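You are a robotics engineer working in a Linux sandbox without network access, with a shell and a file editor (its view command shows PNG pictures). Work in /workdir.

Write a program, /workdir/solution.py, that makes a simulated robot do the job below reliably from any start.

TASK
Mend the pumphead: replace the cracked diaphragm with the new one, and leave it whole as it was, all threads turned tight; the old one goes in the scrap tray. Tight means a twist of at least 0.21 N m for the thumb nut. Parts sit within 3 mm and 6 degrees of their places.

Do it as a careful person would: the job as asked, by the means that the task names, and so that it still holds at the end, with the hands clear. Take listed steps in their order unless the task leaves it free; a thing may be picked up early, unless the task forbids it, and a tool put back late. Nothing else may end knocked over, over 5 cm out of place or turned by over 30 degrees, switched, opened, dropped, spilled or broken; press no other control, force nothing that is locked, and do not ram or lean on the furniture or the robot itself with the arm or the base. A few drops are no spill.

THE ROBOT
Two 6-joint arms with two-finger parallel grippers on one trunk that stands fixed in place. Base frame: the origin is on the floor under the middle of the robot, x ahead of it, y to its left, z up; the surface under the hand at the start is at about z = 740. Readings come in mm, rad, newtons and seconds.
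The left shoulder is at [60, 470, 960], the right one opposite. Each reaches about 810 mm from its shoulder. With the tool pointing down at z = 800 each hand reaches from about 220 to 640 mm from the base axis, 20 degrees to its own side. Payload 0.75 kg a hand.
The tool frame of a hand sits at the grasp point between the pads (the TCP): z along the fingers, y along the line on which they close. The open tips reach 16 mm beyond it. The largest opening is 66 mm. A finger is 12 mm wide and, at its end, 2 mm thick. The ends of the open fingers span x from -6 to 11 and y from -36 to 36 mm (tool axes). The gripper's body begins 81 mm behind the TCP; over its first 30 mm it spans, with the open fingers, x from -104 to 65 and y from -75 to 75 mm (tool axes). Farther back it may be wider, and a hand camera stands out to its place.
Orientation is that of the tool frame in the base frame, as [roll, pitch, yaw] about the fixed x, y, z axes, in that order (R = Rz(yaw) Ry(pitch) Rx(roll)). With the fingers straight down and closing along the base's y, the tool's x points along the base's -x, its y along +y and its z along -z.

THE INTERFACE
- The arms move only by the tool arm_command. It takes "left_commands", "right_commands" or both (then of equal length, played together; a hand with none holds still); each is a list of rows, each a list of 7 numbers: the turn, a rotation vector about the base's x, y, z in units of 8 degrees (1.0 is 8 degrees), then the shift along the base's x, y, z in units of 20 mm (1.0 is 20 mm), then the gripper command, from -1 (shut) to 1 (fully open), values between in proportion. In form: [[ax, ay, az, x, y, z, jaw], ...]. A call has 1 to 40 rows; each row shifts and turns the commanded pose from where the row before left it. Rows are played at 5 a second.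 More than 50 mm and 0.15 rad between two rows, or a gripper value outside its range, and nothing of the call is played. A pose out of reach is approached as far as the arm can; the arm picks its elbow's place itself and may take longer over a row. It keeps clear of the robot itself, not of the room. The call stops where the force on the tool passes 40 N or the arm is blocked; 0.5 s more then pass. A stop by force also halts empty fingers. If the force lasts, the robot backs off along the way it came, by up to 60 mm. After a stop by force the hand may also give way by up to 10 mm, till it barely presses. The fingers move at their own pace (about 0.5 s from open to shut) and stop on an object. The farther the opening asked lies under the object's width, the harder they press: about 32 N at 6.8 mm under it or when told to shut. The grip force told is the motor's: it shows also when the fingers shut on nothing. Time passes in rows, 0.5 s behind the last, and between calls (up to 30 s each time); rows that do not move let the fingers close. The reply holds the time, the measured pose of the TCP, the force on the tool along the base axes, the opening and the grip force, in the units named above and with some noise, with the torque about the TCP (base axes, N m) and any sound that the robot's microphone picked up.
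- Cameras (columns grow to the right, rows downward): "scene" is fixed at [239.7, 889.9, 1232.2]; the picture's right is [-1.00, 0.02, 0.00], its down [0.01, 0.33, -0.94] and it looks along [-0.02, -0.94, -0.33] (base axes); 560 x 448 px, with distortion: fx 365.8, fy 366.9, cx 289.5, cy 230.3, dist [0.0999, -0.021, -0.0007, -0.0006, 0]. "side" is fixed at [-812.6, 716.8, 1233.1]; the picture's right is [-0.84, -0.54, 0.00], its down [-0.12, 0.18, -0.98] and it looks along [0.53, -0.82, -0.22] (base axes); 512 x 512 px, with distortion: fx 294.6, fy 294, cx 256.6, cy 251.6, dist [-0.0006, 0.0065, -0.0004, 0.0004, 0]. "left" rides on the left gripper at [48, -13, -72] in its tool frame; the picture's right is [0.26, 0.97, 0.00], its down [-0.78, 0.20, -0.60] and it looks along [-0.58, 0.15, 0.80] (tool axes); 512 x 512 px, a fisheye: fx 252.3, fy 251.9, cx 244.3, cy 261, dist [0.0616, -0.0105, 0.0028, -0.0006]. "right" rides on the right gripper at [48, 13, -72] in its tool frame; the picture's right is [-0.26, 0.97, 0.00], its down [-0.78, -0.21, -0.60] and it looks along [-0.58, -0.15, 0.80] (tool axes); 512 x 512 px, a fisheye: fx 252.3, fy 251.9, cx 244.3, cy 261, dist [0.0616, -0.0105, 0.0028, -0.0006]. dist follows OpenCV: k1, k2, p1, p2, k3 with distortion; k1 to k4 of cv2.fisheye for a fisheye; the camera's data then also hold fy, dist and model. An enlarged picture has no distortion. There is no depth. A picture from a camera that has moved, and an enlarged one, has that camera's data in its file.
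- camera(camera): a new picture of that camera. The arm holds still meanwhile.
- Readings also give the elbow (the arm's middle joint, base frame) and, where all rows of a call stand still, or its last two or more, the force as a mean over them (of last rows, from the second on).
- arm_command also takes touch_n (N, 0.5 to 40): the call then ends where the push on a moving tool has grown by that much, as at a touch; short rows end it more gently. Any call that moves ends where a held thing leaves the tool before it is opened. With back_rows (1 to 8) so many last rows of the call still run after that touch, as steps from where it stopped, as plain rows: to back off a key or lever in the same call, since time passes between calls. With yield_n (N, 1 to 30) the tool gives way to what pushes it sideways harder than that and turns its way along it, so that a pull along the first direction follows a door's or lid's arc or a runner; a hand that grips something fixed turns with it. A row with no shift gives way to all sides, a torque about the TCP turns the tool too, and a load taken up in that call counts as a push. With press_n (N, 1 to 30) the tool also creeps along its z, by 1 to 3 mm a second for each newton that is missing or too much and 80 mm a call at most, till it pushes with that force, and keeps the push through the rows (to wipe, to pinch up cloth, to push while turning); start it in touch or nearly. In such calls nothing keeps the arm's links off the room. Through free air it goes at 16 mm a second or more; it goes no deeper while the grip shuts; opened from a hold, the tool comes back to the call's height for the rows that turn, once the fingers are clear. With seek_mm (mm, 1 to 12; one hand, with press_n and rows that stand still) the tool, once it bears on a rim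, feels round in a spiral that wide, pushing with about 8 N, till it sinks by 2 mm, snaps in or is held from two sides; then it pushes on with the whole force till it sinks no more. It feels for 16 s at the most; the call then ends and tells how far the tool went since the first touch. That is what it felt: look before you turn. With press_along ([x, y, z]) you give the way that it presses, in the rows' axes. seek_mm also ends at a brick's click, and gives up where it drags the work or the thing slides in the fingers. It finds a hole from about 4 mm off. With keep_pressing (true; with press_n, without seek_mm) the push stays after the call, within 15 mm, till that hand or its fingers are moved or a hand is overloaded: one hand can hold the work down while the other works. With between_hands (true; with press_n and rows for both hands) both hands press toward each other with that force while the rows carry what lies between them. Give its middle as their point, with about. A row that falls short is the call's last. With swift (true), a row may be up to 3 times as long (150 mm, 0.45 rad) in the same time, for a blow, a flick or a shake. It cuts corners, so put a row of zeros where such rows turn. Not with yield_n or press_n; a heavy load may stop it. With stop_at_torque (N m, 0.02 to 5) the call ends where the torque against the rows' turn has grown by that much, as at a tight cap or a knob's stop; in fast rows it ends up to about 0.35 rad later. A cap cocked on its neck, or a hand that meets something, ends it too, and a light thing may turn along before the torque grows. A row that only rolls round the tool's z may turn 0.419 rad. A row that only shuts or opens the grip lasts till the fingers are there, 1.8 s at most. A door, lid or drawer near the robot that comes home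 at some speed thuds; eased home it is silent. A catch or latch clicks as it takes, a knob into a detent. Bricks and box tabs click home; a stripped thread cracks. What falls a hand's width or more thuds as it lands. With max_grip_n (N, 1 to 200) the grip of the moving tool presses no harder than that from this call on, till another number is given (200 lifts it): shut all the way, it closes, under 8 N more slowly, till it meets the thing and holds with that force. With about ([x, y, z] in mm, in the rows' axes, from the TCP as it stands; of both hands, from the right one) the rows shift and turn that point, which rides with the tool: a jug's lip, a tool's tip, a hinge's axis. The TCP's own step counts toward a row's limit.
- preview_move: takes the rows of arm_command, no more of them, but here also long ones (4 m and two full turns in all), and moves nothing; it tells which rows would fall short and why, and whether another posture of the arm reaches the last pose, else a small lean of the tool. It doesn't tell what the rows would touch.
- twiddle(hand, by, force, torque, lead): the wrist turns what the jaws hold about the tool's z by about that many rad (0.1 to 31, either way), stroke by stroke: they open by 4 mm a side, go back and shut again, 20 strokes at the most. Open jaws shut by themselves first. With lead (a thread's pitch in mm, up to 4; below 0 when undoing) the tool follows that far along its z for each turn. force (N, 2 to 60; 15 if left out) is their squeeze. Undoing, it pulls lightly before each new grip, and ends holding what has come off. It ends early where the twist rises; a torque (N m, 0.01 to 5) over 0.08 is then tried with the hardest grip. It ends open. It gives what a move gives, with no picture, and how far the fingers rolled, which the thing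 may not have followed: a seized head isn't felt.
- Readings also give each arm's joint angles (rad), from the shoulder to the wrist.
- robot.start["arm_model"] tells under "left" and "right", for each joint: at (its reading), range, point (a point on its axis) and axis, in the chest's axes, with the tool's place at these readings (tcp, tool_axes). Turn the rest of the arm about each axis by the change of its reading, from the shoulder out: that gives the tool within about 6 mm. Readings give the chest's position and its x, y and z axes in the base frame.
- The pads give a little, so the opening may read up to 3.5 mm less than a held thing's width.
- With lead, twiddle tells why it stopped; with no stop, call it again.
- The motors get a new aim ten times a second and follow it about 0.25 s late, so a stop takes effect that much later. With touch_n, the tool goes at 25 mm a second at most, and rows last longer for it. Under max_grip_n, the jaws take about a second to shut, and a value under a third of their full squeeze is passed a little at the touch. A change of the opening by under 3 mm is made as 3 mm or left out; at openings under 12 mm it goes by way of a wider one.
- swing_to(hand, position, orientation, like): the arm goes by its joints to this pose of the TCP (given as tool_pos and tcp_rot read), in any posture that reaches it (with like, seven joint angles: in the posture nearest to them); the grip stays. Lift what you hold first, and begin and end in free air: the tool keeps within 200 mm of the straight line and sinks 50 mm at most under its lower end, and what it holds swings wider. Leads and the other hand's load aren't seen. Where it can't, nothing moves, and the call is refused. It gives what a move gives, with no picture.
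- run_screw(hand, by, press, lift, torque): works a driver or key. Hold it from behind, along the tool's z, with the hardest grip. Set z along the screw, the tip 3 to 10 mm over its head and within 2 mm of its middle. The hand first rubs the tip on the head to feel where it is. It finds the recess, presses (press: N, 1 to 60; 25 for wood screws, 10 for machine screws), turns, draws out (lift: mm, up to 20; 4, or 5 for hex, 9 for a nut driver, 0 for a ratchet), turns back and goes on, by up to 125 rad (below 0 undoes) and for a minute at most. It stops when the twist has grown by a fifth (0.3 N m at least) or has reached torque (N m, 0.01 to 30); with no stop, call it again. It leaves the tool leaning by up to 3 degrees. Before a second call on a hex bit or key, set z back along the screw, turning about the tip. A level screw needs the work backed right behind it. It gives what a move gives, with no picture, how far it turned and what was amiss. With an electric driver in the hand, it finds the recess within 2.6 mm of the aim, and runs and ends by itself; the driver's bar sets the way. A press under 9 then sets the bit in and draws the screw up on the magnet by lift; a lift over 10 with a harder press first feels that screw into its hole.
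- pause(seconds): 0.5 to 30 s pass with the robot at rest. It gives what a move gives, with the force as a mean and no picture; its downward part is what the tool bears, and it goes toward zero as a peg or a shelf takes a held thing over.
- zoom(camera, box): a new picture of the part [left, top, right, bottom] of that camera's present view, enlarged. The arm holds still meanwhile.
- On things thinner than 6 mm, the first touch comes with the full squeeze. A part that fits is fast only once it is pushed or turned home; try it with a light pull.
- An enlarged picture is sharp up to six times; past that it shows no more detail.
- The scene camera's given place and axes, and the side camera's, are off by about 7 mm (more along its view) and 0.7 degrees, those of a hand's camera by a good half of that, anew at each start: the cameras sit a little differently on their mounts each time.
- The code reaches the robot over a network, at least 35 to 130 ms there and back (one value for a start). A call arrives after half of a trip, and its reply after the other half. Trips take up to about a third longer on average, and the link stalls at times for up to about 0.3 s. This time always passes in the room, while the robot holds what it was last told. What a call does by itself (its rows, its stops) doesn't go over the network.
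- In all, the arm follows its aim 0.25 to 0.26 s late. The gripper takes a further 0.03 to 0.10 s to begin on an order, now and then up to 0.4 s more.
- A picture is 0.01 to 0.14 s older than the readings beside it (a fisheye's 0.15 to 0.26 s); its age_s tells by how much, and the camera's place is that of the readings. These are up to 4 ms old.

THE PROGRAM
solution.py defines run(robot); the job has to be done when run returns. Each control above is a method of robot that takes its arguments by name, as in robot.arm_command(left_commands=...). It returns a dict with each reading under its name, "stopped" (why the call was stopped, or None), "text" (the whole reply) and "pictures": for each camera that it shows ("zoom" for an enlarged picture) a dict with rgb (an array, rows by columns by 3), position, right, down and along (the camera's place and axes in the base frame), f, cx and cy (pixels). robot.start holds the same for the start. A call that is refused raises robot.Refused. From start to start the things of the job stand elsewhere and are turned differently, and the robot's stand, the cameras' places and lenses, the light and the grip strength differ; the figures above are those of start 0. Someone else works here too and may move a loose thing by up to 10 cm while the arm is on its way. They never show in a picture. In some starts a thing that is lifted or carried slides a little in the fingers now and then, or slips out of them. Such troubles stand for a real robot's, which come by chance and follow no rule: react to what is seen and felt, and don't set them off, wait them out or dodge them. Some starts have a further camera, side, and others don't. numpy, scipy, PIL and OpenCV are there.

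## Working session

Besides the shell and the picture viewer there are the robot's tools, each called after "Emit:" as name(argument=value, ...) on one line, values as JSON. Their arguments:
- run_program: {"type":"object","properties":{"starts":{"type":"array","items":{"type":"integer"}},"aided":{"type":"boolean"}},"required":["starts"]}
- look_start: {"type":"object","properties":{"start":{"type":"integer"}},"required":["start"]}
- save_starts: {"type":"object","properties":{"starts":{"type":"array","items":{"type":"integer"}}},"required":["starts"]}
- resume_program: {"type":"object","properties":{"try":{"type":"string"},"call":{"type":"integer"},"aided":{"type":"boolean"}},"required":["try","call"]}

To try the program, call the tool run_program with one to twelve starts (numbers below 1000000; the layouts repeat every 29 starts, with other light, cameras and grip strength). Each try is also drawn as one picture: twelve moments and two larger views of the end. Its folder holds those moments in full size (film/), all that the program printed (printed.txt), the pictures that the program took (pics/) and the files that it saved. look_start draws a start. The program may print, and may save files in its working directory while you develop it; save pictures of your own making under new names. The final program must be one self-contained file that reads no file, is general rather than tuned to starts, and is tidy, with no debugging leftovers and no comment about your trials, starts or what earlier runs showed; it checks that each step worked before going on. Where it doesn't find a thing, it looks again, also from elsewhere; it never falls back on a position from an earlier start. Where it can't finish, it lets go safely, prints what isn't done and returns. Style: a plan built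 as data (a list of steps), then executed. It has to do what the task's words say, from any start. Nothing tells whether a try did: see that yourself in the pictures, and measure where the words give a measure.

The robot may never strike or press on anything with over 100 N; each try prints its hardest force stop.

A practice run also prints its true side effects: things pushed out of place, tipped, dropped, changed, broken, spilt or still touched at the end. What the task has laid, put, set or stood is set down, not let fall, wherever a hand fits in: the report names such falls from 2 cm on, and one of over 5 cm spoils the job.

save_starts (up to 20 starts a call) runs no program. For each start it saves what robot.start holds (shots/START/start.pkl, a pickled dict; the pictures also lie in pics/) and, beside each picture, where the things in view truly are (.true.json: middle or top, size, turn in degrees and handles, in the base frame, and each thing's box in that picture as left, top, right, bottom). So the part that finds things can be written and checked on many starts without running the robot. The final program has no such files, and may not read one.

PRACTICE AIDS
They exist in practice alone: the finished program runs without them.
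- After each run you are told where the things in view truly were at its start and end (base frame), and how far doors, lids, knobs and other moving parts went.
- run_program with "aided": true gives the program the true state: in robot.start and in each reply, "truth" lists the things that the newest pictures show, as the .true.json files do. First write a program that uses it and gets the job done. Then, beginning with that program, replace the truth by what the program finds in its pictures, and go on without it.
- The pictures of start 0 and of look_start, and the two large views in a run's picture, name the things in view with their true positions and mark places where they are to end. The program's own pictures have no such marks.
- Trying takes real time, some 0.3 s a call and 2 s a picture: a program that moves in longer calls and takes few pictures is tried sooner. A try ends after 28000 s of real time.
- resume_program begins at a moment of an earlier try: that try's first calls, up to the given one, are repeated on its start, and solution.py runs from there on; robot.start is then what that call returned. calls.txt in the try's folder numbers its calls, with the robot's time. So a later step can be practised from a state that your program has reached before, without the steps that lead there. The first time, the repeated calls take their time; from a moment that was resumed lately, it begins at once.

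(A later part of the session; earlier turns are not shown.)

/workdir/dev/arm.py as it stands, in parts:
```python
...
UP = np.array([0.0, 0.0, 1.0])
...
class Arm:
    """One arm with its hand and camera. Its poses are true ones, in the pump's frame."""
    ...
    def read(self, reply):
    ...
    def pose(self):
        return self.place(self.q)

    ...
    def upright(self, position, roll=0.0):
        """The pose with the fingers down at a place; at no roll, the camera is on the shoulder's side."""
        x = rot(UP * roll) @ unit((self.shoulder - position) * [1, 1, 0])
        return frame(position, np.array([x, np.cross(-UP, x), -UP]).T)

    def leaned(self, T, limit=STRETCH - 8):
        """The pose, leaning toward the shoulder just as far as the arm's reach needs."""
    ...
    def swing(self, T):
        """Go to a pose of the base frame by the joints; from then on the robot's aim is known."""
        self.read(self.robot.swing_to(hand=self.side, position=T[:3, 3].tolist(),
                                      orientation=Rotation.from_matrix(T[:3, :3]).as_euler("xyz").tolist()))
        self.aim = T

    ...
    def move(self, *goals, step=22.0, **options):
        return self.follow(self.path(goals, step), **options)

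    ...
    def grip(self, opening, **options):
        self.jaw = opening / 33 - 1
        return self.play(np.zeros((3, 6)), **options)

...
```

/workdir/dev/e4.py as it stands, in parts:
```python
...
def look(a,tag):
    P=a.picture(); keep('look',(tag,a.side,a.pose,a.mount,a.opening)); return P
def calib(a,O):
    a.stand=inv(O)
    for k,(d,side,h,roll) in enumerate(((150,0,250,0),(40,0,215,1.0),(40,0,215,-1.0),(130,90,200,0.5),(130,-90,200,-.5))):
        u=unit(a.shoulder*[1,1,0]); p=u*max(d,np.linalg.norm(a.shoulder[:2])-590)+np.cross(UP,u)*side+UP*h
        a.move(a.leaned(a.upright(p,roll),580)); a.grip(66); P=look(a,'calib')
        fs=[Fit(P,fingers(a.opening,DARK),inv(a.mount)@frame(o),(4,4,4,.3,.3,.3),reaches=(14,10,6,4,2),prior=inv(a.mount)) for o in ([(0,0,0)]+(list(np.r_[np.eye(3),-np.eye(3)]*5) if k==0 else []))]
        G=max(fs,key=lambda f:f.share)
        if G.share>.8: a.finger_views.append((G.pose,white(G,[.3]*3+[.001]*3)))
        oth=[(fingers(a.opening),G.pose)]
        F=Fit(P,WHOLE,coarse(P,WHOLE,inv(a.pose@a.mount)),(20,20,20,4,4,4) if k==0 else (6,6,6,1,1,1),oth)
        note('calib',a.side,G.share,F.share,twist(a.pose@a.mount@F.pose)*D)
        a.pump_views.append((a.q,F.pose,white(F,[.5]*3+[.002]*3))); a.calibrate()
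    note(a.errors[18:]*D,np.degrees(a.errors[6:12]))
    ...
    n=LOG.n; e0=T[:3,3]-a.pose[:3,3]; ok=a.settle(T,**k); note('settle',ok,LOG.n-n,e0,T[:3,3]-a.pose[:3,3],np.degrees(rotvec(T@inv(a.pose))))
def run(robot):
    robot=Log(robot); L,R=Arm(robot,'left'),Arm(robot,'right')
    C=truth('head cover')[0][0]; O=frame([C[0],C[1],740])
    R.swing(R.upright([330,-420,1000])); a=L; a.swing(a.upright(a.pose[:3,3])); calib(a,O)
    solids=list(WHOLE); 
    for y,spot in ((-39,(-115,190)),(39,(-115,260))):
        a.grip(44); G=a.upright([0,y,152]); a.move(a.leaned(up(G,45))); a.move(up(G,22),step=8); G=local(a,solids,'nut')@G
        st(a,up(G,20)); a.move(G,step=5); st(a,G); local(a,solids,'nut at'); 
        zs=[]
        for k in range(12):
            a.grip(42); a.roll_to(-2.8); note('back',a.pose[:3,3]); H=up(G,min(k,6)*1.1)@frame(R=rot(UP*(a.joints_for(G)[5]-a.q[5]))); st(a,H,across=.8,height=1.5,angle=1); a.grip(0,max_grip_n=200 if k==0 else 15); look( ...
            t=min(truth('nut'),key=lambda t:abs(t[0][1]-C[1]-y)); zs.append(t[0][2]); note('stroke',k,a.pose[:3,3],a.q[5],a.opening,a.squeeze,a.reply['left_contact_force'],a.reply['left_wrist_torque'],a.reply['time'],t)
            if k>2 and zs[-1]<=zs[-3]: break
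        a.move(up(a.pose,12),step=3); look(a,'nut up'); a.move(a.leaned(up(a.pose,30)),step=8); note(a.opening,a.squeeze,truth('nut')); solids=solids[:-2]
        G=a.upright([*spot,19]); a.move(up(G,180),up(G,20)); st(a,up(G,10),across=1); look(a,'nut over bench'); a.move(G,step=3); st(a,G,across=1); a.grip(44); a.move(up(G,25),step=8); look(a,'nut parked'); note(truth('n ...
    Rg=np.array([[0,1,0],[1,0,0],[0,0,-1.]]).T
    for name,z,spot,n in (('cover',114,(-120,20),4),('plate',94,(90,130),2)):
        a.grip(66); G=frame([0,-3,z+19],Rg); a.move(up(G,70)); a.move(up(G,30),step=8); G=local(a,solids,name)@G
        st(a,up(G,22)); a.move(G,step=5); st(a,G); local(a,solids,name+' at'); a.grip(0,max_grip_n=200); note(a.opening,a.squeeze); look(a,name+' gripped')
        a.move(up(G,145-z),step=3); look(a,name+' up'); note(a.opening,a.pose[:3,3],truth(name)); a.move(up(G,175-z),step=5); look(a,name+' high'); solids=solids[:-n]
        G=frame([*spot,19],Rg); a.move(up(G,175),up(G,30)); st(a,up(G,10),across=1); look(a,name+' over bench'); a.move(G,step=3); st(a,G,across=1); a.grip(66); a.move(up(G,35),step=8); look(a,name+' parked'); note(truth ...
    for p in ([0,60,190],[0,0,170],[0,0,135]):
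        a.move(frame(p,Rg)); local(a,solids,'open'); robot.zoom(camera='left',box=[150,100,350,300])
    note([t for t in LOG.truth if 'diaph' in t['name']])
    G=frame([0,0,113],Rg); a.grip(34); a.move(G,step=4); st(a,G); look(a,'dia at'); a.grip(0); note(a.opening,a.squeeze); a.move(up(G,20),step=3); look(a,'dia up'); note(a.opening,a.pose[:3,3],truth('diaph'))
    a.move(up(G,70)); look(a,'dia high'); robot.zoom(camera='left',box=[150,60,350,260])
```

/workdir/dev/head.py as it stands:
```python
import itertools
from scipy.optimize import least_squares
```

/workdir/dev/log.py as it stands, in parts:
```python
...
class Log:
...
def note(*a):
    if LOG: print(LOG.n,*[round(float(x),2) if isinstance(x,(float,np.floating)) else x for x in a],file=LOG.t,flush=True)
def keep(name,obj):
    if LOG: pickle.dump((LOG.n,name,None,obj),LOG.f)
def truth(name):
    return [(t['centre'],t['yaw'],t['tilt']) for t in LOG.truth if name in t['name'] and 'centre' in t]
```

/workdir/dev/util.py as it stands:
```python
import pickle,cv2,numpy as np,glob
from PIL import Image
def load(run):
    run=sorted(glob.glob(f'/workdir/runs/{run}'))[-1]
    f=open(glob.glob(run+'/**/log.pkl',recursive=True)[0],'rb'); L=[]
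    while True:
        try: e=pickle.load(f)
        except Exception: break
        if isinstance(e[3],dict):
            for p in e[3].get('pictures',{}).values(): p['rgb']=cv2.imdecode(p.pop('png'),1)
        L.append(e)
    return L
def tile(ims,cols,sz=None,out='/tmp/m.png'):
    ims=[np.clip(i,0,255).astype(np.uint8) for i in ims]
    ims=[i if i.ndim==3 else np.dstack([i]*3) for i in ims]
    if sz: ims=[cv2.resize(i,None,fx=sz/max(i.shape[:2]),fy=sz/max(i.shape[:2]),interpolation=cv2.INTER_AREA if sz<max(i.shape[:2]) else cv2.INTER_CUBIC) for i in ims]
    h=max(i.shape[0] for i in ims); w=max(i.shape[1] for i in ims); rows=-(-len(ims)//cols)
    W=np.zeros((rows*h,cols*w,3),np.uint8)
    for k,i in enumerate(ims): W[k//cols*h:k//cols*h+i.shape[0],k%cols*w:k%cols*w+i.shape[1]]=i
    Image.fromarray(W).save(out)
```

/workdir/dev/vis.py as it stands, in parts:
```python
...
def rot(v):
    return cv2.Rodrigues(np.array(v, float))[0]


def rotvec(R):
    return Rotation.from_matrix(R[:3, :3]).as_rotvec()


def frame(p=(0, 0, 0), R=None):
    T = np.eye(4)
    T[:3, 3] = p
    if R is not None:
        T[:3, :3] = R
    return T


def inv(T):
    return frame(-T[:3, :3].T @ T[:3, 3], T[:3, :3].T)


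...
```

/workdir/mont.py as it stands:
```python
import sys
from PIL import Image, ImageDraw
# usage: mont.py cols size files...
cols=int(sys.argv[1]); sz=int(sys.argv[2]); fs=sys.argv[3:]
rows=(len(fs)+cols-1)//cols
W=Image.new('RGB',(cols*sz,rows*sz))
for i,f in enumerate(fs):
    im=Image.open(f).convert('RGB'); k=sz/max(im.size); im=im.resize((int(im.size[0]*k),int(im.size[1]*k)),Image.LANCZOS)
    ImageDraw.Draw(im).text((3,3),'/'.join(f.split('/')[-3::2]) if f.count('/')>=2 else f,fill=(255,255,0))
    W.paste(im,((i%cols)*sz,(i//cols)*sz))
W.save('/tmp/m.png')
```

Emit:
run_program(starts=[18], aided=true)

```text
start 18: the program ran to its end; ended at 446 s after 289 calls; force stops 1, the hardest at 52 N; side effects: dp old is still touched; picture: runs/012_start18/film.png
truly, at the start (base frame, mm): new diaphragm middle [469.0, 307.0, 752.0], turned -13.0 degrees; valve plate middle [382.0, 70.0, 844.0], turned -90.0 degrees; head cover middle [382.0, 70.0, 862.0], turned -90.0 degrees; thumb nut middle [382.0, 109.0, 878.0], turned -90.0 degrees; thumb nut middle [382.0, 31.0, 878.0], turned -90.0 degrees; scrap tray top [392.0, -165.0, 744.0], turned 90.0 degrees; spare pump middle [382.0, 30.0, 810.0], turned -90.0 degrees; scrap tray middle [392.0, -165.0, 752.0], turned -90.0 degrees; spares block middle [382.0, 240.0, 748.0], turned -90.0 degrees; blue lead middle [309.0, 423.0, 743.0]; blue plug middle [403.0, 399.0, 746.0], turned 90.0 degrees; cold pack middle [352.0, -340.0, 748.0], turned -95.0 degrees
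truly, at the end (base frame, mm): new diaphragm middle [469.0, 307.0, 752.0], turned -13.0 degrees; valve plate middle [477.0, 203.0, 758.0], turned -91.0 degrees; head cover middle [262.0, 92.0, 748.0], turned -90.0 degrees; thumb nut middle [267.0, 329.0, 748.0], turned 127.0 degrees; thumb nut middle [266.0, 260.0, 748.0], turned 118.0 degrees; cracked diaphragm middle [384.0, 68.0, 904.0], turned -92.0 degrees; scrap tray top [392.0, -165.0, 744.0], turned 90.0 degrees; spare pump middle [382.0, 30.0, 810.0], turned -90.0 degrees; spares block middle [382.0, 240.0, 748.0], turned -90.0 degrees; brown mailer left inner wall middle [369.0, -456.0, 741.0], turned to 0.0 degrees (shut 90.0, open 0.0); cold pack middle [352.0, -340.0, 748.0], turned -95.0 degrees; brown mailer left wall top middle [369.0, -490.0, 741.0], turned to 0.0 degrees (shut 90.0, open 0.0); brown mailer left outer wall middle [369.0, -525.0, 741.0], turned to -0.0 degrees (shut 90.0, open 0.0); brown mailer left front ear middle [280.0, -534.0, 741.0], turned to -0.0 degrees (shut 90.0, open 0.0); sample case middle [462.0, -340.0, 749.0], turned -86.0 degrees; scrap tray middle [392.0, -165.0, 752.0], turned -90.0 degrees
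truly, parts that move: brown mailer left inner wall turns from 90 (shut) to 0 (open) degrees: 0 at the start, 0 to 0 on the way, 0 at the end; brown mailer left wall top turns from 90 (shut) to 0 (open) degrees: 0 at the start, 0 to 0 on the way, 0 at the end; brown mailer left outer wall turns from 90 (shut) to 0 (open) degrees: -0 at the start, -0 to -0 on the way, -0 at the end; brown mailer left front ear turns from 90 (shut) to 0 (open) degrees: -0 at the start, -0 to -0 on the way, -0 at the end; brown mailer left back ear turns from 90 (shut) to 0 (open) degrees: 0 at the start, 0 to 0 on the way, 0 at the end; brown mailer front wall turns from 90 (shut) to 0 (open) degrees: 0 at the start, 0 to 0 on the way, 0 at the end; brown mailer left lid wing turns from 90 (shut) to 0 (open) degrees: 0 at the start, 0 to 0 on the way, 0 at the end
```

```bash
cd /workdir; cat runs/012_start18/notes.txt | cut -c1-230 | head -150
```

```text
5 calib left 0.97 0.86 [-0.13  3.97  2.54  1.49 -0.71 -1.23]
8 calib left 0.96 0.82 [-1.52  2.33 -0.17  0.2   0.12  0.02]
11 calib left 0.81 0.86 [-0.23 -0.46  0.99 -0.1  -0.09 -0.04]
14 calib left 0.97 0.85 [-0.22 -0.98  0.81  0.12  0.41 -0.02]
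17 calib left 0.96 0.84 [-0.46 -0.69  0.03 -0.04 -0.36 -0.12]
17 [-3.07  4.53  5.17  0.42  0.17 -0.13] [ 0.    0.32 -0.01  1.51 -0.53  0.41]
21 local nut 0.92 369 [-0.16  0.66  1.02 -0.15 -0.32 -0.01]
25 settle True 4 [-0.51  0.44 -0.34] [-0.41  0.24 -0.74] [-0.29 -0.35 -0.05]
27 settle True 1 [-0.4  -0.63  0.88] [-0.2   0.07  0.36] [-0.07 -0.18 -0.15]
28 local nut at 0.89 350 [ 0.13  0.28  0.86 -0.15 -0.34 -0.01]
30 back [ -1.24 -37.52 152.04]
30 settle True 0 [ 0.22 -0.43  1.08] [ 0.22 -0.43  1.08] [-0.2  -0.21 -0.03]
32 grip [ -1.74 -38.02 152.14] 29.0 33.2 [3.0, -4.1, -0.1] [0.11, 0.14, 0.08]
34 stroke 0 [ -1.25 -37.61 153.15] 2.79 29.0 32.9 [-3.4, 4.5, -0.8] [-0.08, -0.16, -0.02] 50.5 ([382.0, 31.0, 880.0], -130.0, 0)
36 back [ -1.15 -37.82 153.35]
36 settle True 0 [ 0.12 -0.13  0.87] [ 0.12 -0.13  0.87] [-0.09 -0.14 -0.03]
38 grip [ -1.45 -38.32 153.66] 29.3 12.9 [-3.7, 5.2, -1.0] [-0.13, -0.21, 0.0]
40 stroke 1 [ -0.65 -37.91 154.86] 2.79 29.3 12.2 [0.5, -2.0, -0.3] [-0.05, 0.04, -0.06] 62.4 ([382.0, 31.0, 881.0], -171.0, 0)
42 back [ -0.46 -38.01 154.85]
42 settle True 0 [-0.57  0.06  0.46] [-0.57  0.06  0.46] [ 0.01 -0.01 -0.04]
44 grip [ -0.65 -38.41 154.87] 28.6 13.2 [0.5, -1.9, -0.3] [0.02, -0.06, -0.02]
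46 stroke 2 [ -0.96 -38.51 155.67] 2.8 28.6 12.6 [4.1, -5.6, 1.2] [0.23, 0.05, -0.05] 73.4 ([382.0, 31.0, 882.0], 150.0, 0)
48 back [ -0.65 -38.91 155.58]
49 settle True 1 [-0.37  0.96  0.84] [-0.06  0.56  0.75] [ 0.1  -0.07  0.02]
51 grip [ -1.15 -38.32 155.47] 29.4 13.1 [2.5, -3.1, 0.4] [0.16, 0.06, -0.02]
53 stroke 3 [ -0.77 -38.2  156.56] 2.79 29.4 12.7 [2.1, -4.9, 0.1] [0.0, -0.05, -0.02] 86.5 ([382.0, 31.0, 883.0], 109.0, 0)
55 back [ -0.56 -38.51 156.78]
55 settle True 0 [-0.46  0.56  0.74] [-0.46  0.56  0.74] [ 0.33  0.06 -0.07]
57 grip [ -0.56 -38.61 156.97] 29.3 13.1 [0.3, -0.9, 0.2] [-0.08, -0.15, 0.03]
59 stroke 4 [ -0.87 -38.8  157.87] 2.8 29.1 12.6 [3.0, -4.7, -0.5] [0.16, 0.07, -0.01] 98.5 ([382.0, 31.0, 884.0], 69.0, 0)
61 back [ -0.68 -39.   158.88]
62 settle True 1 [-0.34  1.06 -0.27] [-0.13 -0.14 -0.23] [0.07 0.09 0.07]
64 grip [ -1.29 -38.5  159.16] 28.6 13.1 [-3.7, 7.0, -3.4] [-0.14, -0.16, -0.02]
66 stroke 5 [ -1.09 -38.   159.96] 2.8 28.6 12.5 [1.4, -1.9, 0.0] [-0.11, -0.1, -0.04] 111.4 ([382.0, 31.0, 885.0], 30.0, 0)
68 back [ -0.71 -38.6  161.67]
71 settle True 3 [-0.32  0.65 -1.95] [-0.22 -0.54  0.48] [-0.09  0.05  0.09]
73 grip [ -1.49 -38.1  157.94] 29.4 13.1 [6.7, -9.2, 1.0] [0.19, 0.07, 0.0]
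75 stroke 6 [ -1.2  -37.7  159.43] 2.8 29.4 12.8 [2.7, -3.2, 0.4] [0.11, 0.14, 0.02] 126.1 ([382.0, 31.0, 886.0], -10.0, 0)
77 back [ -1.51 -37.8  160.44]
77 settle True 0 [ 0.49 -0.14 -0.72] [ 0.49 -0.14 -0.72] [0.07 0.08 0.05]
79 grip [ -0.8  -38.2  160.36] 29.3 13.1 [0.2, 0.1, 0.7] [-0.1, -0.13, 0.03]
81 stroke 7 [ -1.12 -38.29 162.06] 2.79 29.7 13.5 [2.4, -4.4, 0.9] [0.36, 0.35, 0.02] 137.7 ([382.0, 31.0, 888.0], -50.0, 3)
83 back [ -0.22 -37.59 161.84]
84 settle True 1 [-0.8  -0.35 -2.12] [ 0.08 -0.24 -0.32] [-0.04  0.02 -0.15]
86 grip [ -1.21 -38.   160.25] 28.6 16.3 [3.1, -4.2, -0.1] [0.13, 0.07, -0.02]
88 stroke 8 [ -0.7  -37.99 160.15] 2.8 28.6 16.1 [2.9, -2.8, 0.7] [0.0, 0.04, 0.01] 150.8 ([382.0, 31.0, 886.0], -90.0, 0)
91 28.6 15.9 [([382.0, 109.0, 878.0], -90.0, 0), ([383.0, 30.0, 931.0], -90.0, 0)]
94 settle True 2 [  1.76  -0.77 -10.49] [ 0.02  0.07 -0.6 ] [ 0.   -0.01  0.02]
96 settle True 0 [ 0.31 -0.26 -0.59] [ 0.31 -0.26 -0.59] [-0.19 -0.14  0.11]
99 [([382.0, 109.0, 878.0], -90.0, 0), ([266.0, 260.0, 748.0], 118.0, 0)] [267. 260. 759.]
104 local nut 0.84 402 [ 0.04  0.67  0.3   0.03 -0.26  0.02]
111 settle True 7 [-0.21  0.05  1.97] [0.08 0.05 0.44] [-0.11 -0.55 -0.02]
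114 settle True 2 [-0.52 -1.    3.18] [ 0.19 -0.29  0.26] [-0.16 -0.48  0.3 ]
115 local nut at 0.8 376 [ 0.12  0.19  0.17 -0.04 -0.2  -0.05]
117 back [ -0.07  39.28 152.28]
117 settle True 0 [-0.6   0.3   0.04] [-0.6   0.3   0.04] [-0.   -0.32 -0.2 ]
119 grip [ -0.17  39.18 152.28] 29.0 33.1 [0.4, -0.4, 0.1] [-0.17, 0.06, 0.05]
121 stroke 0 [ -0.37  39.08 153.19] 2.79 29.0 32.7 [2.3, -2.8, -0.1] [-0.04, 0.27, -0.01] 199.4 ([382.0, 109.0, 880.0], -131.0, 0)
123 back [  0.13  39.49 152.78]
129 settle True 6 [-0.8   0.1   0.64] [0.1  0.31 0.54] [ 0.1  -0.37  0.14]
131 grip [ -0.47  39.38 152.88] 28.6 12.5 [2.2, -2.8, 1.0] [-0.07, 0.11, 0.01]
133 stroke 1 [ -0.68  39.59 153.88] 2.79 28.6 12.7 [-1.3, 1.9, 0.0] [-0.23, -0.16, 0.0] 217.8 ([382.0, 109.0, 881.0], -171.0, 0)
135 back [ -0.79  39.98 154.07]
135 settle True 0 [ 0.12 -0.39  0.46] [ 0.12 -0.39  0.46] [-0.   -0.33 -0.19]
137 grip [ -1.19  39.58 154.06] 29.3 12.9 [-0.8, 1.5, 0.2] [-0.17, 0.05, 0.01]
139 stroke 2 [ -0.48  40.08 155.08] 2.79 29.3 12.7 [-1.0, 1.9, -0.2] [-0.05, -0.24, -0.08] 229.0 ([382.0, 109.0, 882.0], 150.0, 0)
141 back [ -0.58  39.28 154.78]
141 settle True 0 [-0.08  0.3   0.84] [-0.08  0.3   0.84] [ 0.21 -0.18 -0.18]
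143 grip [ -0.18  39.18 154.79] 29.4 12.3 [-2.5, 2.5, 1.1] [-0.2, -0.11, 0.07]
145 stroke 3 [ -0.19  38.79 155.89] 2.79 29.4 12.4 [-0.2, -1.8, 0.7] [0.06, 0.08, 0.01] 240.3 ([382.0, 109.0, 883.0], 110.0, 0)
147 back [ -0.39  38.88 156.  ]
147 settle True 0 [-0.28  0.71  0.73] [-0.28  0.71  0.73] [ 0.31 -0.23 -0.24]
149 grip [  0.12  38.98 155.9 ] 28.6 12.5 [-2.0, 1.6, 0.0] [-0.04, -0.26, -0.02]
151 stroke 4 [ -0.21  38.89 156.98] 2.8 28.6 12.6 [0.4, -0.4, 0.5] [0.08, 0.17, -0.06] 251.6 ([382.0, 109.0, 884.0], 70.0, 0)
153 back [ -0.19  38.18 156.91]
154 settle True 1 [-0.48  1.41  0.91] [ 0.25  0.22 -0.36] [ 0.16 -0.27  0.29]
156 grip [ -0.92  39.38 158.18] 29.3 12.4 [3.3, -3.2, 0.6] [0.25, 0.01, 0.0]
158 stroke 5 [ -0.52  39.68 159.39] 2.78 29.3 12.2 [0.2, 0.4, 1.2] [-0.19, -0.11, -0.03] 263.9 ([382.0, 109.0, 885.0], 30.0, 0)
160 back [ -0.52  39.48 159.29]
160 settle True 0 [-0.15  0.11 -0.37] [-0.15  0.11 -0.37] [ 0.37 -0.14 -0.25]
162 grip [ -0.22  39.28 159.29] 29.4 12.2 [-2.4, 1.6, -0.3] [-0.06, -0.26, -0.01]
164 stroke 6 [ -0.52  39.58 160.09] 2.8 29.4 12.8 [-1.0, 0.1, 0.3] [-0.16, -0.08, 0.04] 275.1 ([382.0, 109.0, 886.0], -10.0, 0)
166 back [ -0.03  39.48 160.38]
166 settle True 0 [-0.63  0.11 -1.46] [-0.63  0.11 -1.46] [ 0.32  0.01 -0.19]
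168 grip [ -0.02  39.08 160.2 ] 28.6 12.9 [2.3, -3.7, 2.0] [0.05, 0.19, 0.01]
170 stroke 7 [  0.08  39.39 160.3 ] 2.8 28.6 12.8 [2.9, -3.3, 0.6] [0.01, 0.06, 0.04] 286.4 ([382.0, 109.0, 886.0], -49.0, 0)
172 back [ -0.13  39.38 160.29]
172 settle True 0 [-0.54  0.21 -1.37] [-0.54  0.21 -1.37] [ 0.39 -0.09 -0.26]
174 grip [  0.08  39.28 160.3 ] 28.8 15.8 [0.5, 0.0, -0.3] [-0.16, -0.03, 0.03]
176 stroke 8 [ -0.13  39.18 160.39] 2.79 28.8 15.8 [-0.1, -0.3, 0.1] [-0.04, 0.06, 0.03] 298.2 ([382.0, 109.0, 886.0], -88.0, 0)
179 28.8 15.5 [([383.0, 108.0, 932.0], -88.0, 1), ([266.0, 260.0, 748.0], 118.0, 0)]
183 settle True 3 [  1.98  -0.28 -10.41] [-0.25  0.39 -0.42] [0.04 0.09 0.24]
186 settle True 1 [ 0.63 -0.09 -0.91] [ 0.15  0.11 -0.61] [-0.08  0.11  0.21]
189 [([267.0, 329.0, 748.0], 127.0, 0), ([266.0, 260.0, 748.0], 118.0, 0)] [267. 330. 759.]
194 local cover 0.84 166 [-0.77  0.59  0.97 -0.14 -0.02 -0.08]
196 settle True 2 [ 0.92  0.12 -3.43] [ 0.28 -0.19  0.48] [-0.16  0.12 -0.03]
200 settle True 3 [ 1.04 -0.19  2.57] [ 0.38 -0.1  -0.52] [-0.17  0.02 -0.11]
201 local cover at 0.78 142 [-0.44  0.11  0.71 -0.2  -0.01 -0.02]
202 55.4 33.2
205 55.4 [ -1.27  -2.89 164.73] [([381.0, 69.0, 892.0], -90.0, 0)]
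209 settle True 1 [  2.17  -2.96 -16.23] [ 0.61  0.05 -0.88] [0.27 0.13 0.16]
213 settle True 2 [-0.52  1.91 -0.1 ] [ 0.15  0.32 -0.26] [-0.42  0.04  0.15]
216 [([262.0, 92.0, 748.0], -90.0, 0)] [262.  90. 759.]
221 local plate 0.54 90 [-1.55  0.62  1.28 -0.1  -0.06 -0.01]
229 settle False 8 [ 0.79  0.81 -2.19] [-0.35 -0.3   1.91] [-0.64 -0.19 -0.03]
233 settle True 3 [ 1.3  -0.42  2.61] [-0.19  0.06 -0.61] [ 0.26  0.4  -0.01]
234 local plate at 0.58 88 [-0.38  0.67  0.65 -0.18 -0.15 -0.11]
235 55.4 33.2
238 55.4 [ -0.8   -1.98 167.2 ] [([382.0, 70.0, 896.0], -90.0, 0)]
249 settle False 8 [  2.89  -2.51 -16.65] [-2.11  2.08 -2.47] [0.18 0.36 0.24]
259 settle False 8 [ -3.46   3.52 -11.62] [-4.5   4.74 -6.75] [ 0.58  0.58 -0.34]
262 [([477.0, 203.0, 758.0], -91.0, 18)] [472. 200. 759.]
265 local open 0.89 120 [ 0.66  2.57 -0.62 -0.05  0.09  0.01]
268 local open 0.6 45 [ 0.1  -0.19 -0.02 -0.09 -0.    0.1 ]
271 local open 0.95 61 [ 0.23  0.35  0.1  -0.02 -0.   -0.03]
272 [{'name': 'new diaphragm', 'centre': [469.0, 307.0, 752.0], 'size': [48.0, 48.0, 25.0], 'yaw': -13.0, 'tilt': 0, 'foot_top_z': [740.0, 765.0]}, {'name': 'cracked diaphragm', 'centre': [382.0, 70.0, 833.0], 'size': [48.0, 48.0,
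274   >> arm_command {} stopped in row 5 (left hand): the force on the tool passed its limit at 52 N (the readings are from after the stop); the commanded pose is now the measured one []
282 settle False 8 [ 1.91 -5.01  1.7 ] [-1.13  0.16 -0.11] [-0.33 -0.27  0.01]
284 20.4 33.1
286 20.4 [  2.03  -0.46 136.43] [([469.0, 307.0, 752.0], -13.0, 0), ([385.0, 69.0, 856.0], -92.0, 1)]
```

```bash
cd /workdir/dev; cat > t20.py <<'E'
from util import *
L=load('012*')
for e in L:
    if e[0] in range(270,290) and isinstance(e[3],dict) and e[1]=='arm_command':
        r=e[3]; print(e[0],len(e[2]['left_commands']),r['time'],r['left_tool_pos'],r['left_grip_width'],r['left_contact_force'],r['left_wrist_torque'])
    if e[0]==272 and isinstance(e[3],dict): print([t for t in e[3]['truth'] if 'crack' in t['name'] or 'pump' in t['name']])
ims=[list(e[3]['pictures'].values())[0]['rgb'] for e in L if e[1] in('camera','zoom') and e[0] in(90,205,234,238,265,266,271,283,288)]
print([(e[0],e[3][0]) for e in L if e[1]=='look' and e[0]>175])
tile(ims,3,512)
E
python3 t20.py
```

```text
270 3 426.8 [382.8, 75.1, 862.2] 65.9 [-2.6, 5.5, -0.3] [-0.05, 0.04, 0.04]
[{'name': 'cracked diaphragm', 'centre': [382.0, 70.0, 833.0], 'size': [48.0, 48.0, 25.0], 'yaw': -90.0, 'tilt': 0, 'foot_top_z': [821.0, 846.0]}, {'name': 'spare pump', 'centre': [382.0, 30.0, 810.0], 'size': [200.0, 100.0, 139.0], 'yaw': -90.0, 'tilt': 0, 'foot_top_z': [740.0, 879.0]}]
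273 3 428.5 [382.7, 74.8, 862.2] 34.0 [-3.1, 5.9, 0.4] [-0.13, -0.03, 0.03]
274 6 430.0 [381.5, 75.1, 850.0] 33.7 [1.8, -3.4, 1.9] [0.17, 0.03, 0.02]
275 3 431.2 [385.5, 68.5, 852.0] 34.0 [0.3, -0.4, 2.6] [0.11, 0.08, 0.02]
276 3 432.4 [385.0, 69.7, 852.9] 34.0 [0.6, -1.0, 3.0] [0.11, 0.16, 0.07]
277 3 433.7 [385.1, 70.2, 850.0] 33.6 [1.4, -1.6, 6.0] [0.06, -0.02, 0.05]
278 3 434.9 [385.9, 68.8, 853.7] 34.0 [0.4, -1.3, 1.4] [0.12, 0.08, 0.0]
279 3 436.1 [384.6, 71.2, 851.1] 34.0 [-2.2, 2.8, 1.4] [0.14, 0.06, -0.02]
280 3 437.3 [384.9, 70.1, 851.3] 34.0 [2.2, -2.3, 2.0] [0.09, 0.17, 0.04]
281 3 438.6 [384.3, 69.1, 851.2] 34.0 [-1.9, 1.7, 0.7] [-0.13, 0.0, 0.03]
282 3 439.8 [384.5, 69.9, 851.7] 34.0 [1.3, -0.8, 1.7] [0.08, 0.14, 0.06]
284 3 441.3 [383.4, 69.8, 851.4] 20.4 [3.0, -4.0, 7.6] [0.11, 0.33, 0.01]
285 9 443.7 [385.6, 69.6, 875.0] 20.4 [0.9, -1.0, 1.7] [0.15, 0.11, 0.02]
287 6 445.6 [385.8, 68.0, 923.3] 20.4 [-0.2, 0.5, 1.8] [0.01, -0.11, 0.0]
[(176, 'stroke'), (178, 'nut up'), (184, 'nut over bench'), (189, 'nut parked'), (194, 'cover'), (201, 'cover at'), (203, 'cover gripped'), (205, 'cover up'), (207, 'cover high'), (210, 'cover over bench'), (216, 'cover parked'), (221, 'plate'), (234, 'plate at'), (236, 'plate gripped'), (238, 'plate up'), (240, 'plate high'), (250, 'plate over bench'), (262, 'plate parked'), (265, 'open'), (268, 'open'), (271, 'open'), (283, 'dia at'), (286, 'dia up'), (288, 'dia high')]
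```

View /tmp/m.png

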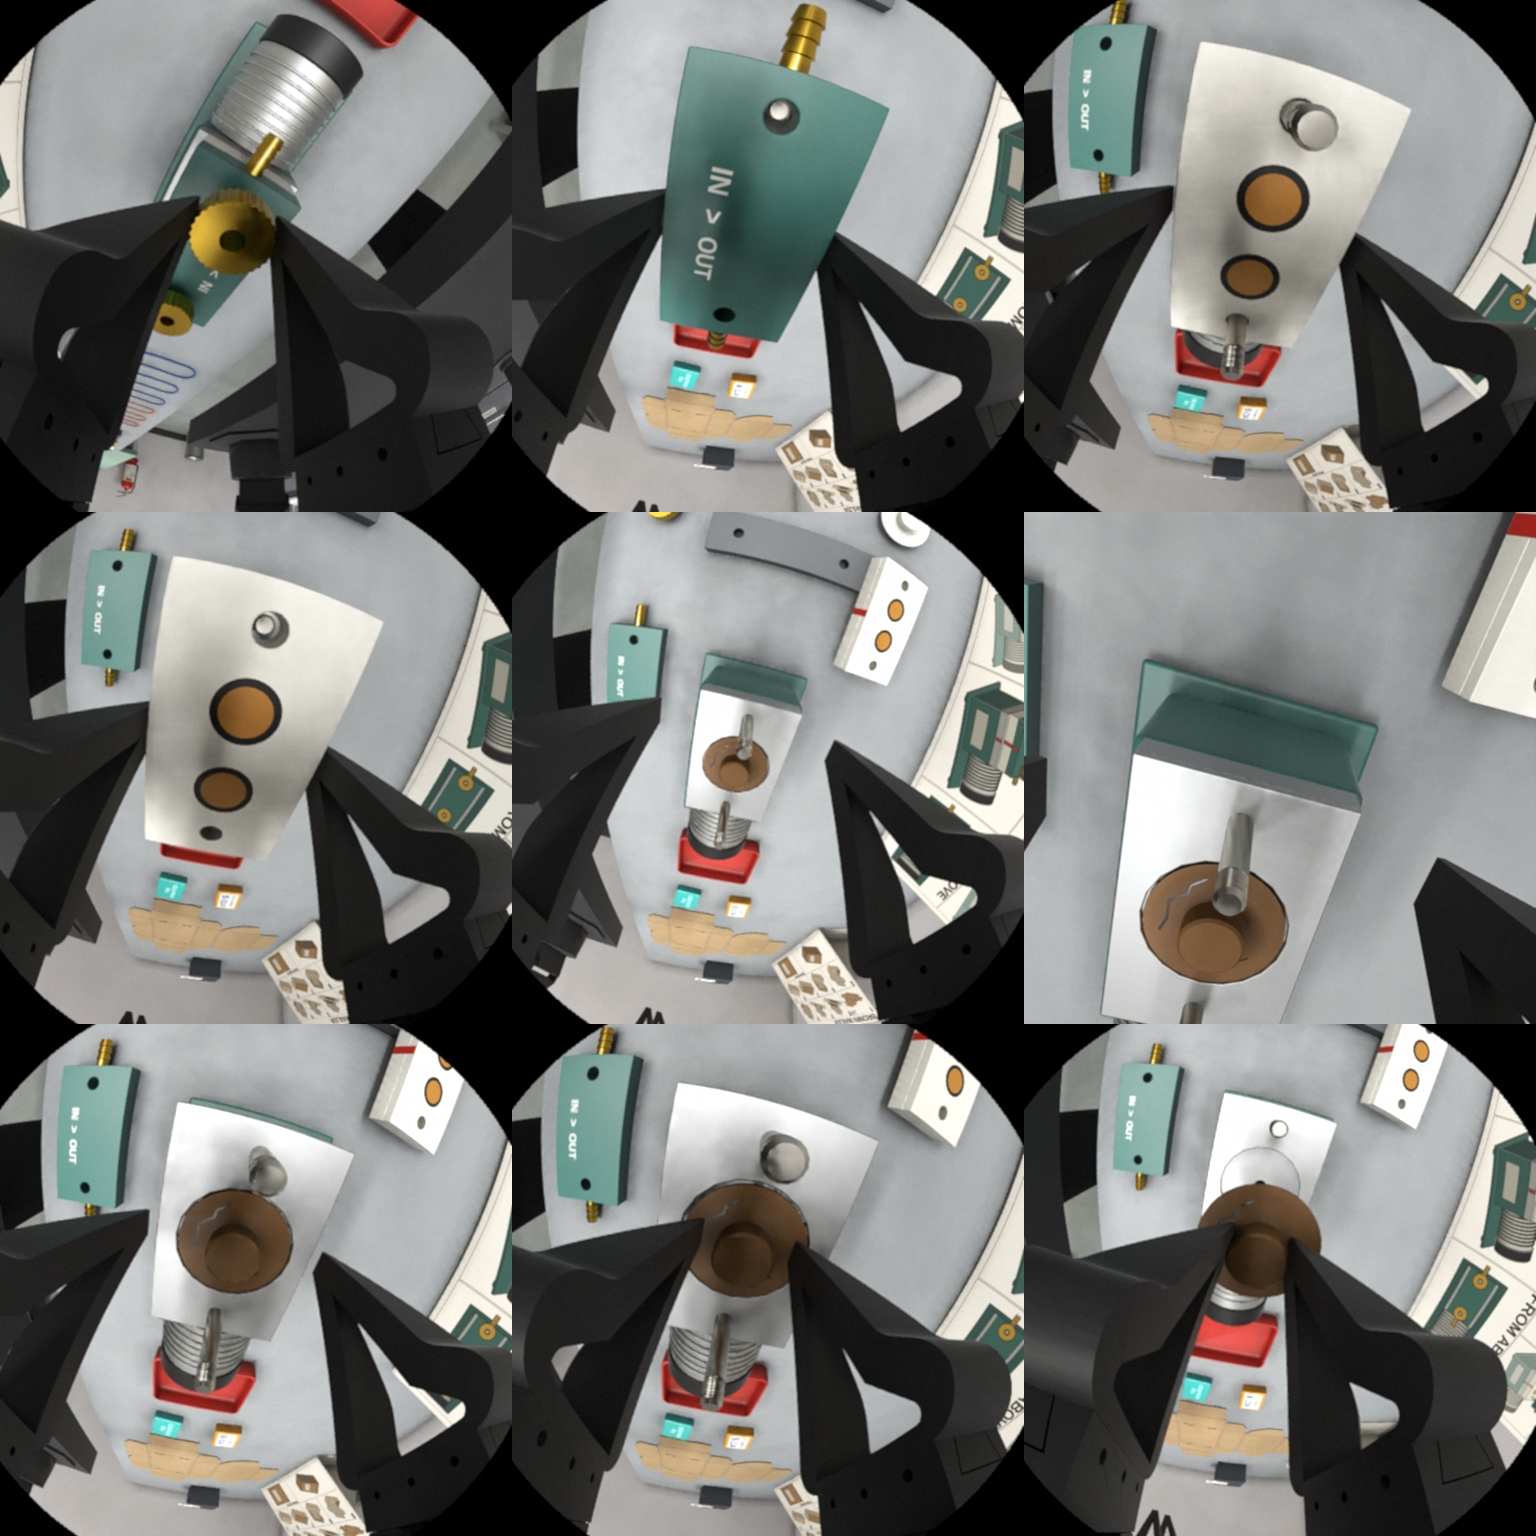

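```bash
cd /workdir; python3 - <<'E'
import json,glob,numpy as np
for s in range(29):
    T={}
    for f in glob.glob(f'shots/{s}/pics/*.true.json'):
        d=json.load(open(f)); d=d if isinstance(d,list) else d.get('things',d)
        for t in d:
            if 'centre' in t: T[(t['name'],tuple(t['centre']))]=t
    c=np.array([k[1] for k in T if k[0]=='head cover'][0]); c[2]=740
    g=lambda n:[((np.array(t['centre'])-c).astype(int).tolist(),t['yaw'],t['tilt']) for k,t in T.items() if k[0]==n]
    nd=np.array(g('new diaphragm')[0][0])+c
    print(s,c[:2],'new',g('new diaphragm')[0],'dL,dR',int(np.hypot(nd[0]-60,nd[1]-470)),int(np.hypot(nd[0]-60,nd[1]+470)),'leaf',[l for l in g('leaflet') if abs(l[0][1])<450])
print([t for k,t in T.items() if k[0]=='leaflet'][0])
E
python3 mont.py 2 700 shots/1/pics/000_scene.png shots/0/pics/000_scene.png; grep -h -o "would meet[^)]*" -r runs/00[345]*/printed.txt | sort | uniq -c | head
```

```text
0 [482. -80.] new ([-2, 264, 12], -29.0, 0) dL,dR 508 777 leaf []
1 [332.  20.] new ([-59, 284, 12], 156.0, 0) dL,dR 270 802 leaf [([265, 97, 133], -103.0, 0)]
2 [382.  20.] new ([43, 263, 12], -121.0, 0) dL,dR 410 836 leaf [([288, -22, 133], -101.0, 0)]
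3 [432.  70.] new ([-103, 106, 13], -49.0, 28) dL,dR 398 699 leaf []
4 [432. 120.] new ([-117, 102, 12], 144.0, 0) dL,dR 355 737 leaf [([274, 106, 133], -93.0, 0)]
5 [432. -80.] new ([-105, 50, 12], -83.0, 0) dL,dR 566 514 leaf []
6 [382. -30.] new ([-37, 241, 12], 17.0, 0) dL,dR 385 738 leaf [([204, -97, 133], -92.0, 0)]
7 [482. -80.] new ([-61, 263, 12], 119.0, 0) dL,dR 461 746 leaf []
8 [432. -30.] new ([-108, -66, 12], -101.0, 0) dL,dR 624 457 leaf [([246, -4, 133], -90.0, 0)]
9 [432. -30.] new ([-115, 101, 12], 125.0, 0) dL,dR 474 598 leaf [([263, -12, 133], -92.0, 0)]
10 [382. 120.] new ([-96, 63, 12], -173.0, 0) dL,dR 365 691 leaf []
11 [432.  70.] new ([-4, 261, 12], 32.0, 0) dL,dR 393 881 leaf [([260, 84, 133], -70.0, 0)]
12 [432.  70.] new ([-125, 54, 12], 12.0, 0) dL,dR 425 643 leaf []
13 [382. -30.] new ([-105, 88, 12], -46.0, 0) dL,dR 465 570 leaf [([253, 52, 133], -97.0, 0)]
14 [382.  20.] new ([14, 242, 12], -116.0, 0) dL,dR 395 805 leaf [([250, 12, 133], -75.0, 0)]
15 [432. -80.] new ([24, 117, 12], -158.0, 26) dL,dR 586 643 leaf []
16 [432. -30.] new ([-108, 36, 12], 33.0, 0) dL,dR 533 544 leaf [([223, 55, 133], -80.0, 0)]
17 [382. -30.] new ([-108, -13, 12], 38.0, 0) dL,dR 555 477 leaf [([339, 7, 133], -76.0, 0)]
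18 [382.  70.] new ([87, 237, 12], -13.0, 0) dL,dR 440 878 leaf []
19 [432. -80.] new ([-105, 73, 12], 133.0, 0) dL,dR 546 534 leaf []
20 [332.  20.] new ([20, 249, 12], 29.0, 0) dL,dR 354 794 leaf [([259, 99, 133], -72.0, 0)]
21 [432. -80.] new ([-111, 26, 12], -123.0, 0) dL,dR 585 491 leaf []
22 [482. -80.] new ([-111, 66, 12], -121.0, 0) dL,dR 575 551 leaf []
23 [382.  70.] new ([-64, 239, 12], -92.0, 0) dL,dR 304 820 leaf []
24 [432.  70.] new ([-76, 257, 12], 114.0, 0) dL,dR 328 850 leaf []
25 [382. 120.] new ([65, 107, 12], -173.0, 0) dL,dR 456 797 leaf [([243, 17, 133], -97.0, 0)]
26 [432. -30.] new ([-13, 163, 12], 6.0, 25) dL,dR 492 701 leaf [([234, -131, 133], -92.0, 0)]
27 [382.  20.] new ([54, 154, 12], -124.0, 26) dL,dR 478 745 leaf [([285, 94, 133], -95.0, 0)]
28 [332.  20.] new ([-27, 269, 12], -45.0, 0) dL,dR 304 797 leaf [([213, -71, 133], -90.0, 0)]
{'name': 'leaflet', 'centre': [545.0, -51.0, 873.0], 'size': [420.0, 193.0, 265.0], 'yaw': -90.0, 'tilt': 0, 'foot_top_z': [740.0, 1005.0], 'box': [-9, 164, 240, 388]}
      1 would meet the robot's body; short by 23.0 mm and 0.105 rad
      1 would meet the robot's body; short by 24.0 mm and 0.122 rad
```

View /tmp/m.png

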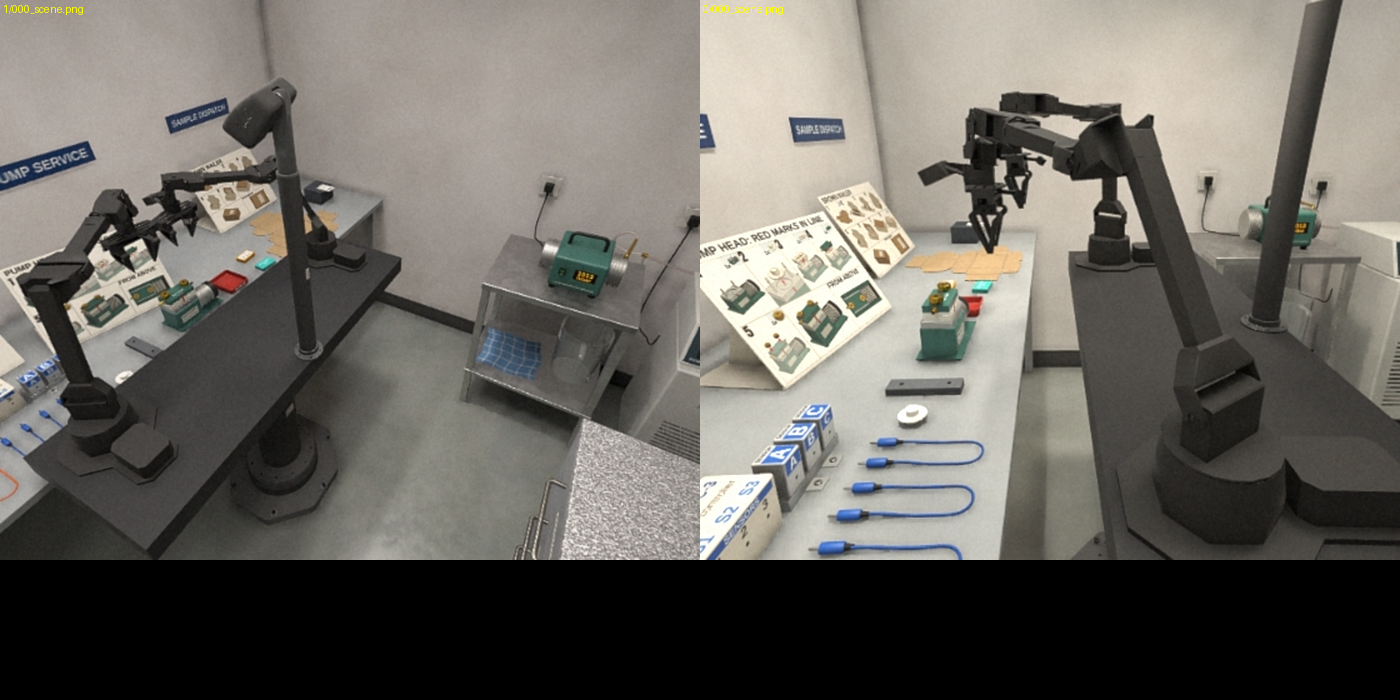

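```bash
cd /workdir/dev; python3 - <<'E'
s=open('e4.py').read()
s=s[:s.index("def run(robot)")]
s=s.replace("        a.move(a.leaned(a.upright(p,roll),580)); a.grip(66)","        p[0]=max(p[0],270-O[0,3]); a.move(a.leaned(a.upright(p,roll),580))")
s+='''def run(robot):
    robot=Log(robot); L,R=Arm(robot,'left'),Arm(robot,'right')
    C=truth('head cover')[0][0]; O=frame([C[0],C[1],740]); N=truth('new diaph')[0]; keep('truth',(O,N)); N=np.array(N[0])-O[:3,3]
    for a,s in ((L,1),(R,-1)): a.swing(a.upright([330,s*400,1020]))
    if C[0]==332:
        for z in (760,800,890):
          for y in (100,):
            for yaw in range(0,360,45):
                T=frame([330,y,z],rot(UP*np.radians(yaw))@np.diag([1.,-1,-1])); first=np.r_[rotvec(T@inv(L.aim))/np.radians(8),(T[:3,3]-L.aim[:3,3])/20,1]
                t=robot.r.preview_move(left_commands=[list(first)]+[[0,0,0,-.5,0,0,1]]*18)['text']; note(z,y,yaw,t[:230].replace('\\n',' '))
    for a,s in ((L,1),(R,-1)):
        home=a.aim; calib(a,O)
        for p in ([[*N[:2],170],[*N[:2],85]] if np.linalg.norm((N-a.shoulder)[:2])<610 else [])+([[10,-235,170]] if s<0 else []):
            a.move(a.leaned(a.upright([*a.pose[:2,3],200])),a.leaned(a.upright([*p[:2],200])),a.leaned(a.upright(p))); look(a,'over'); 
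        a.move(a.leaned(a.upright([*a.pose[:2,3],250]))); a.swing(home)
'''
open('e6.py','w').write(s)
E
cat log.py head.py vis.py model2.py arm.py e6.py > ../solution.py
```

```text
(no output)
```

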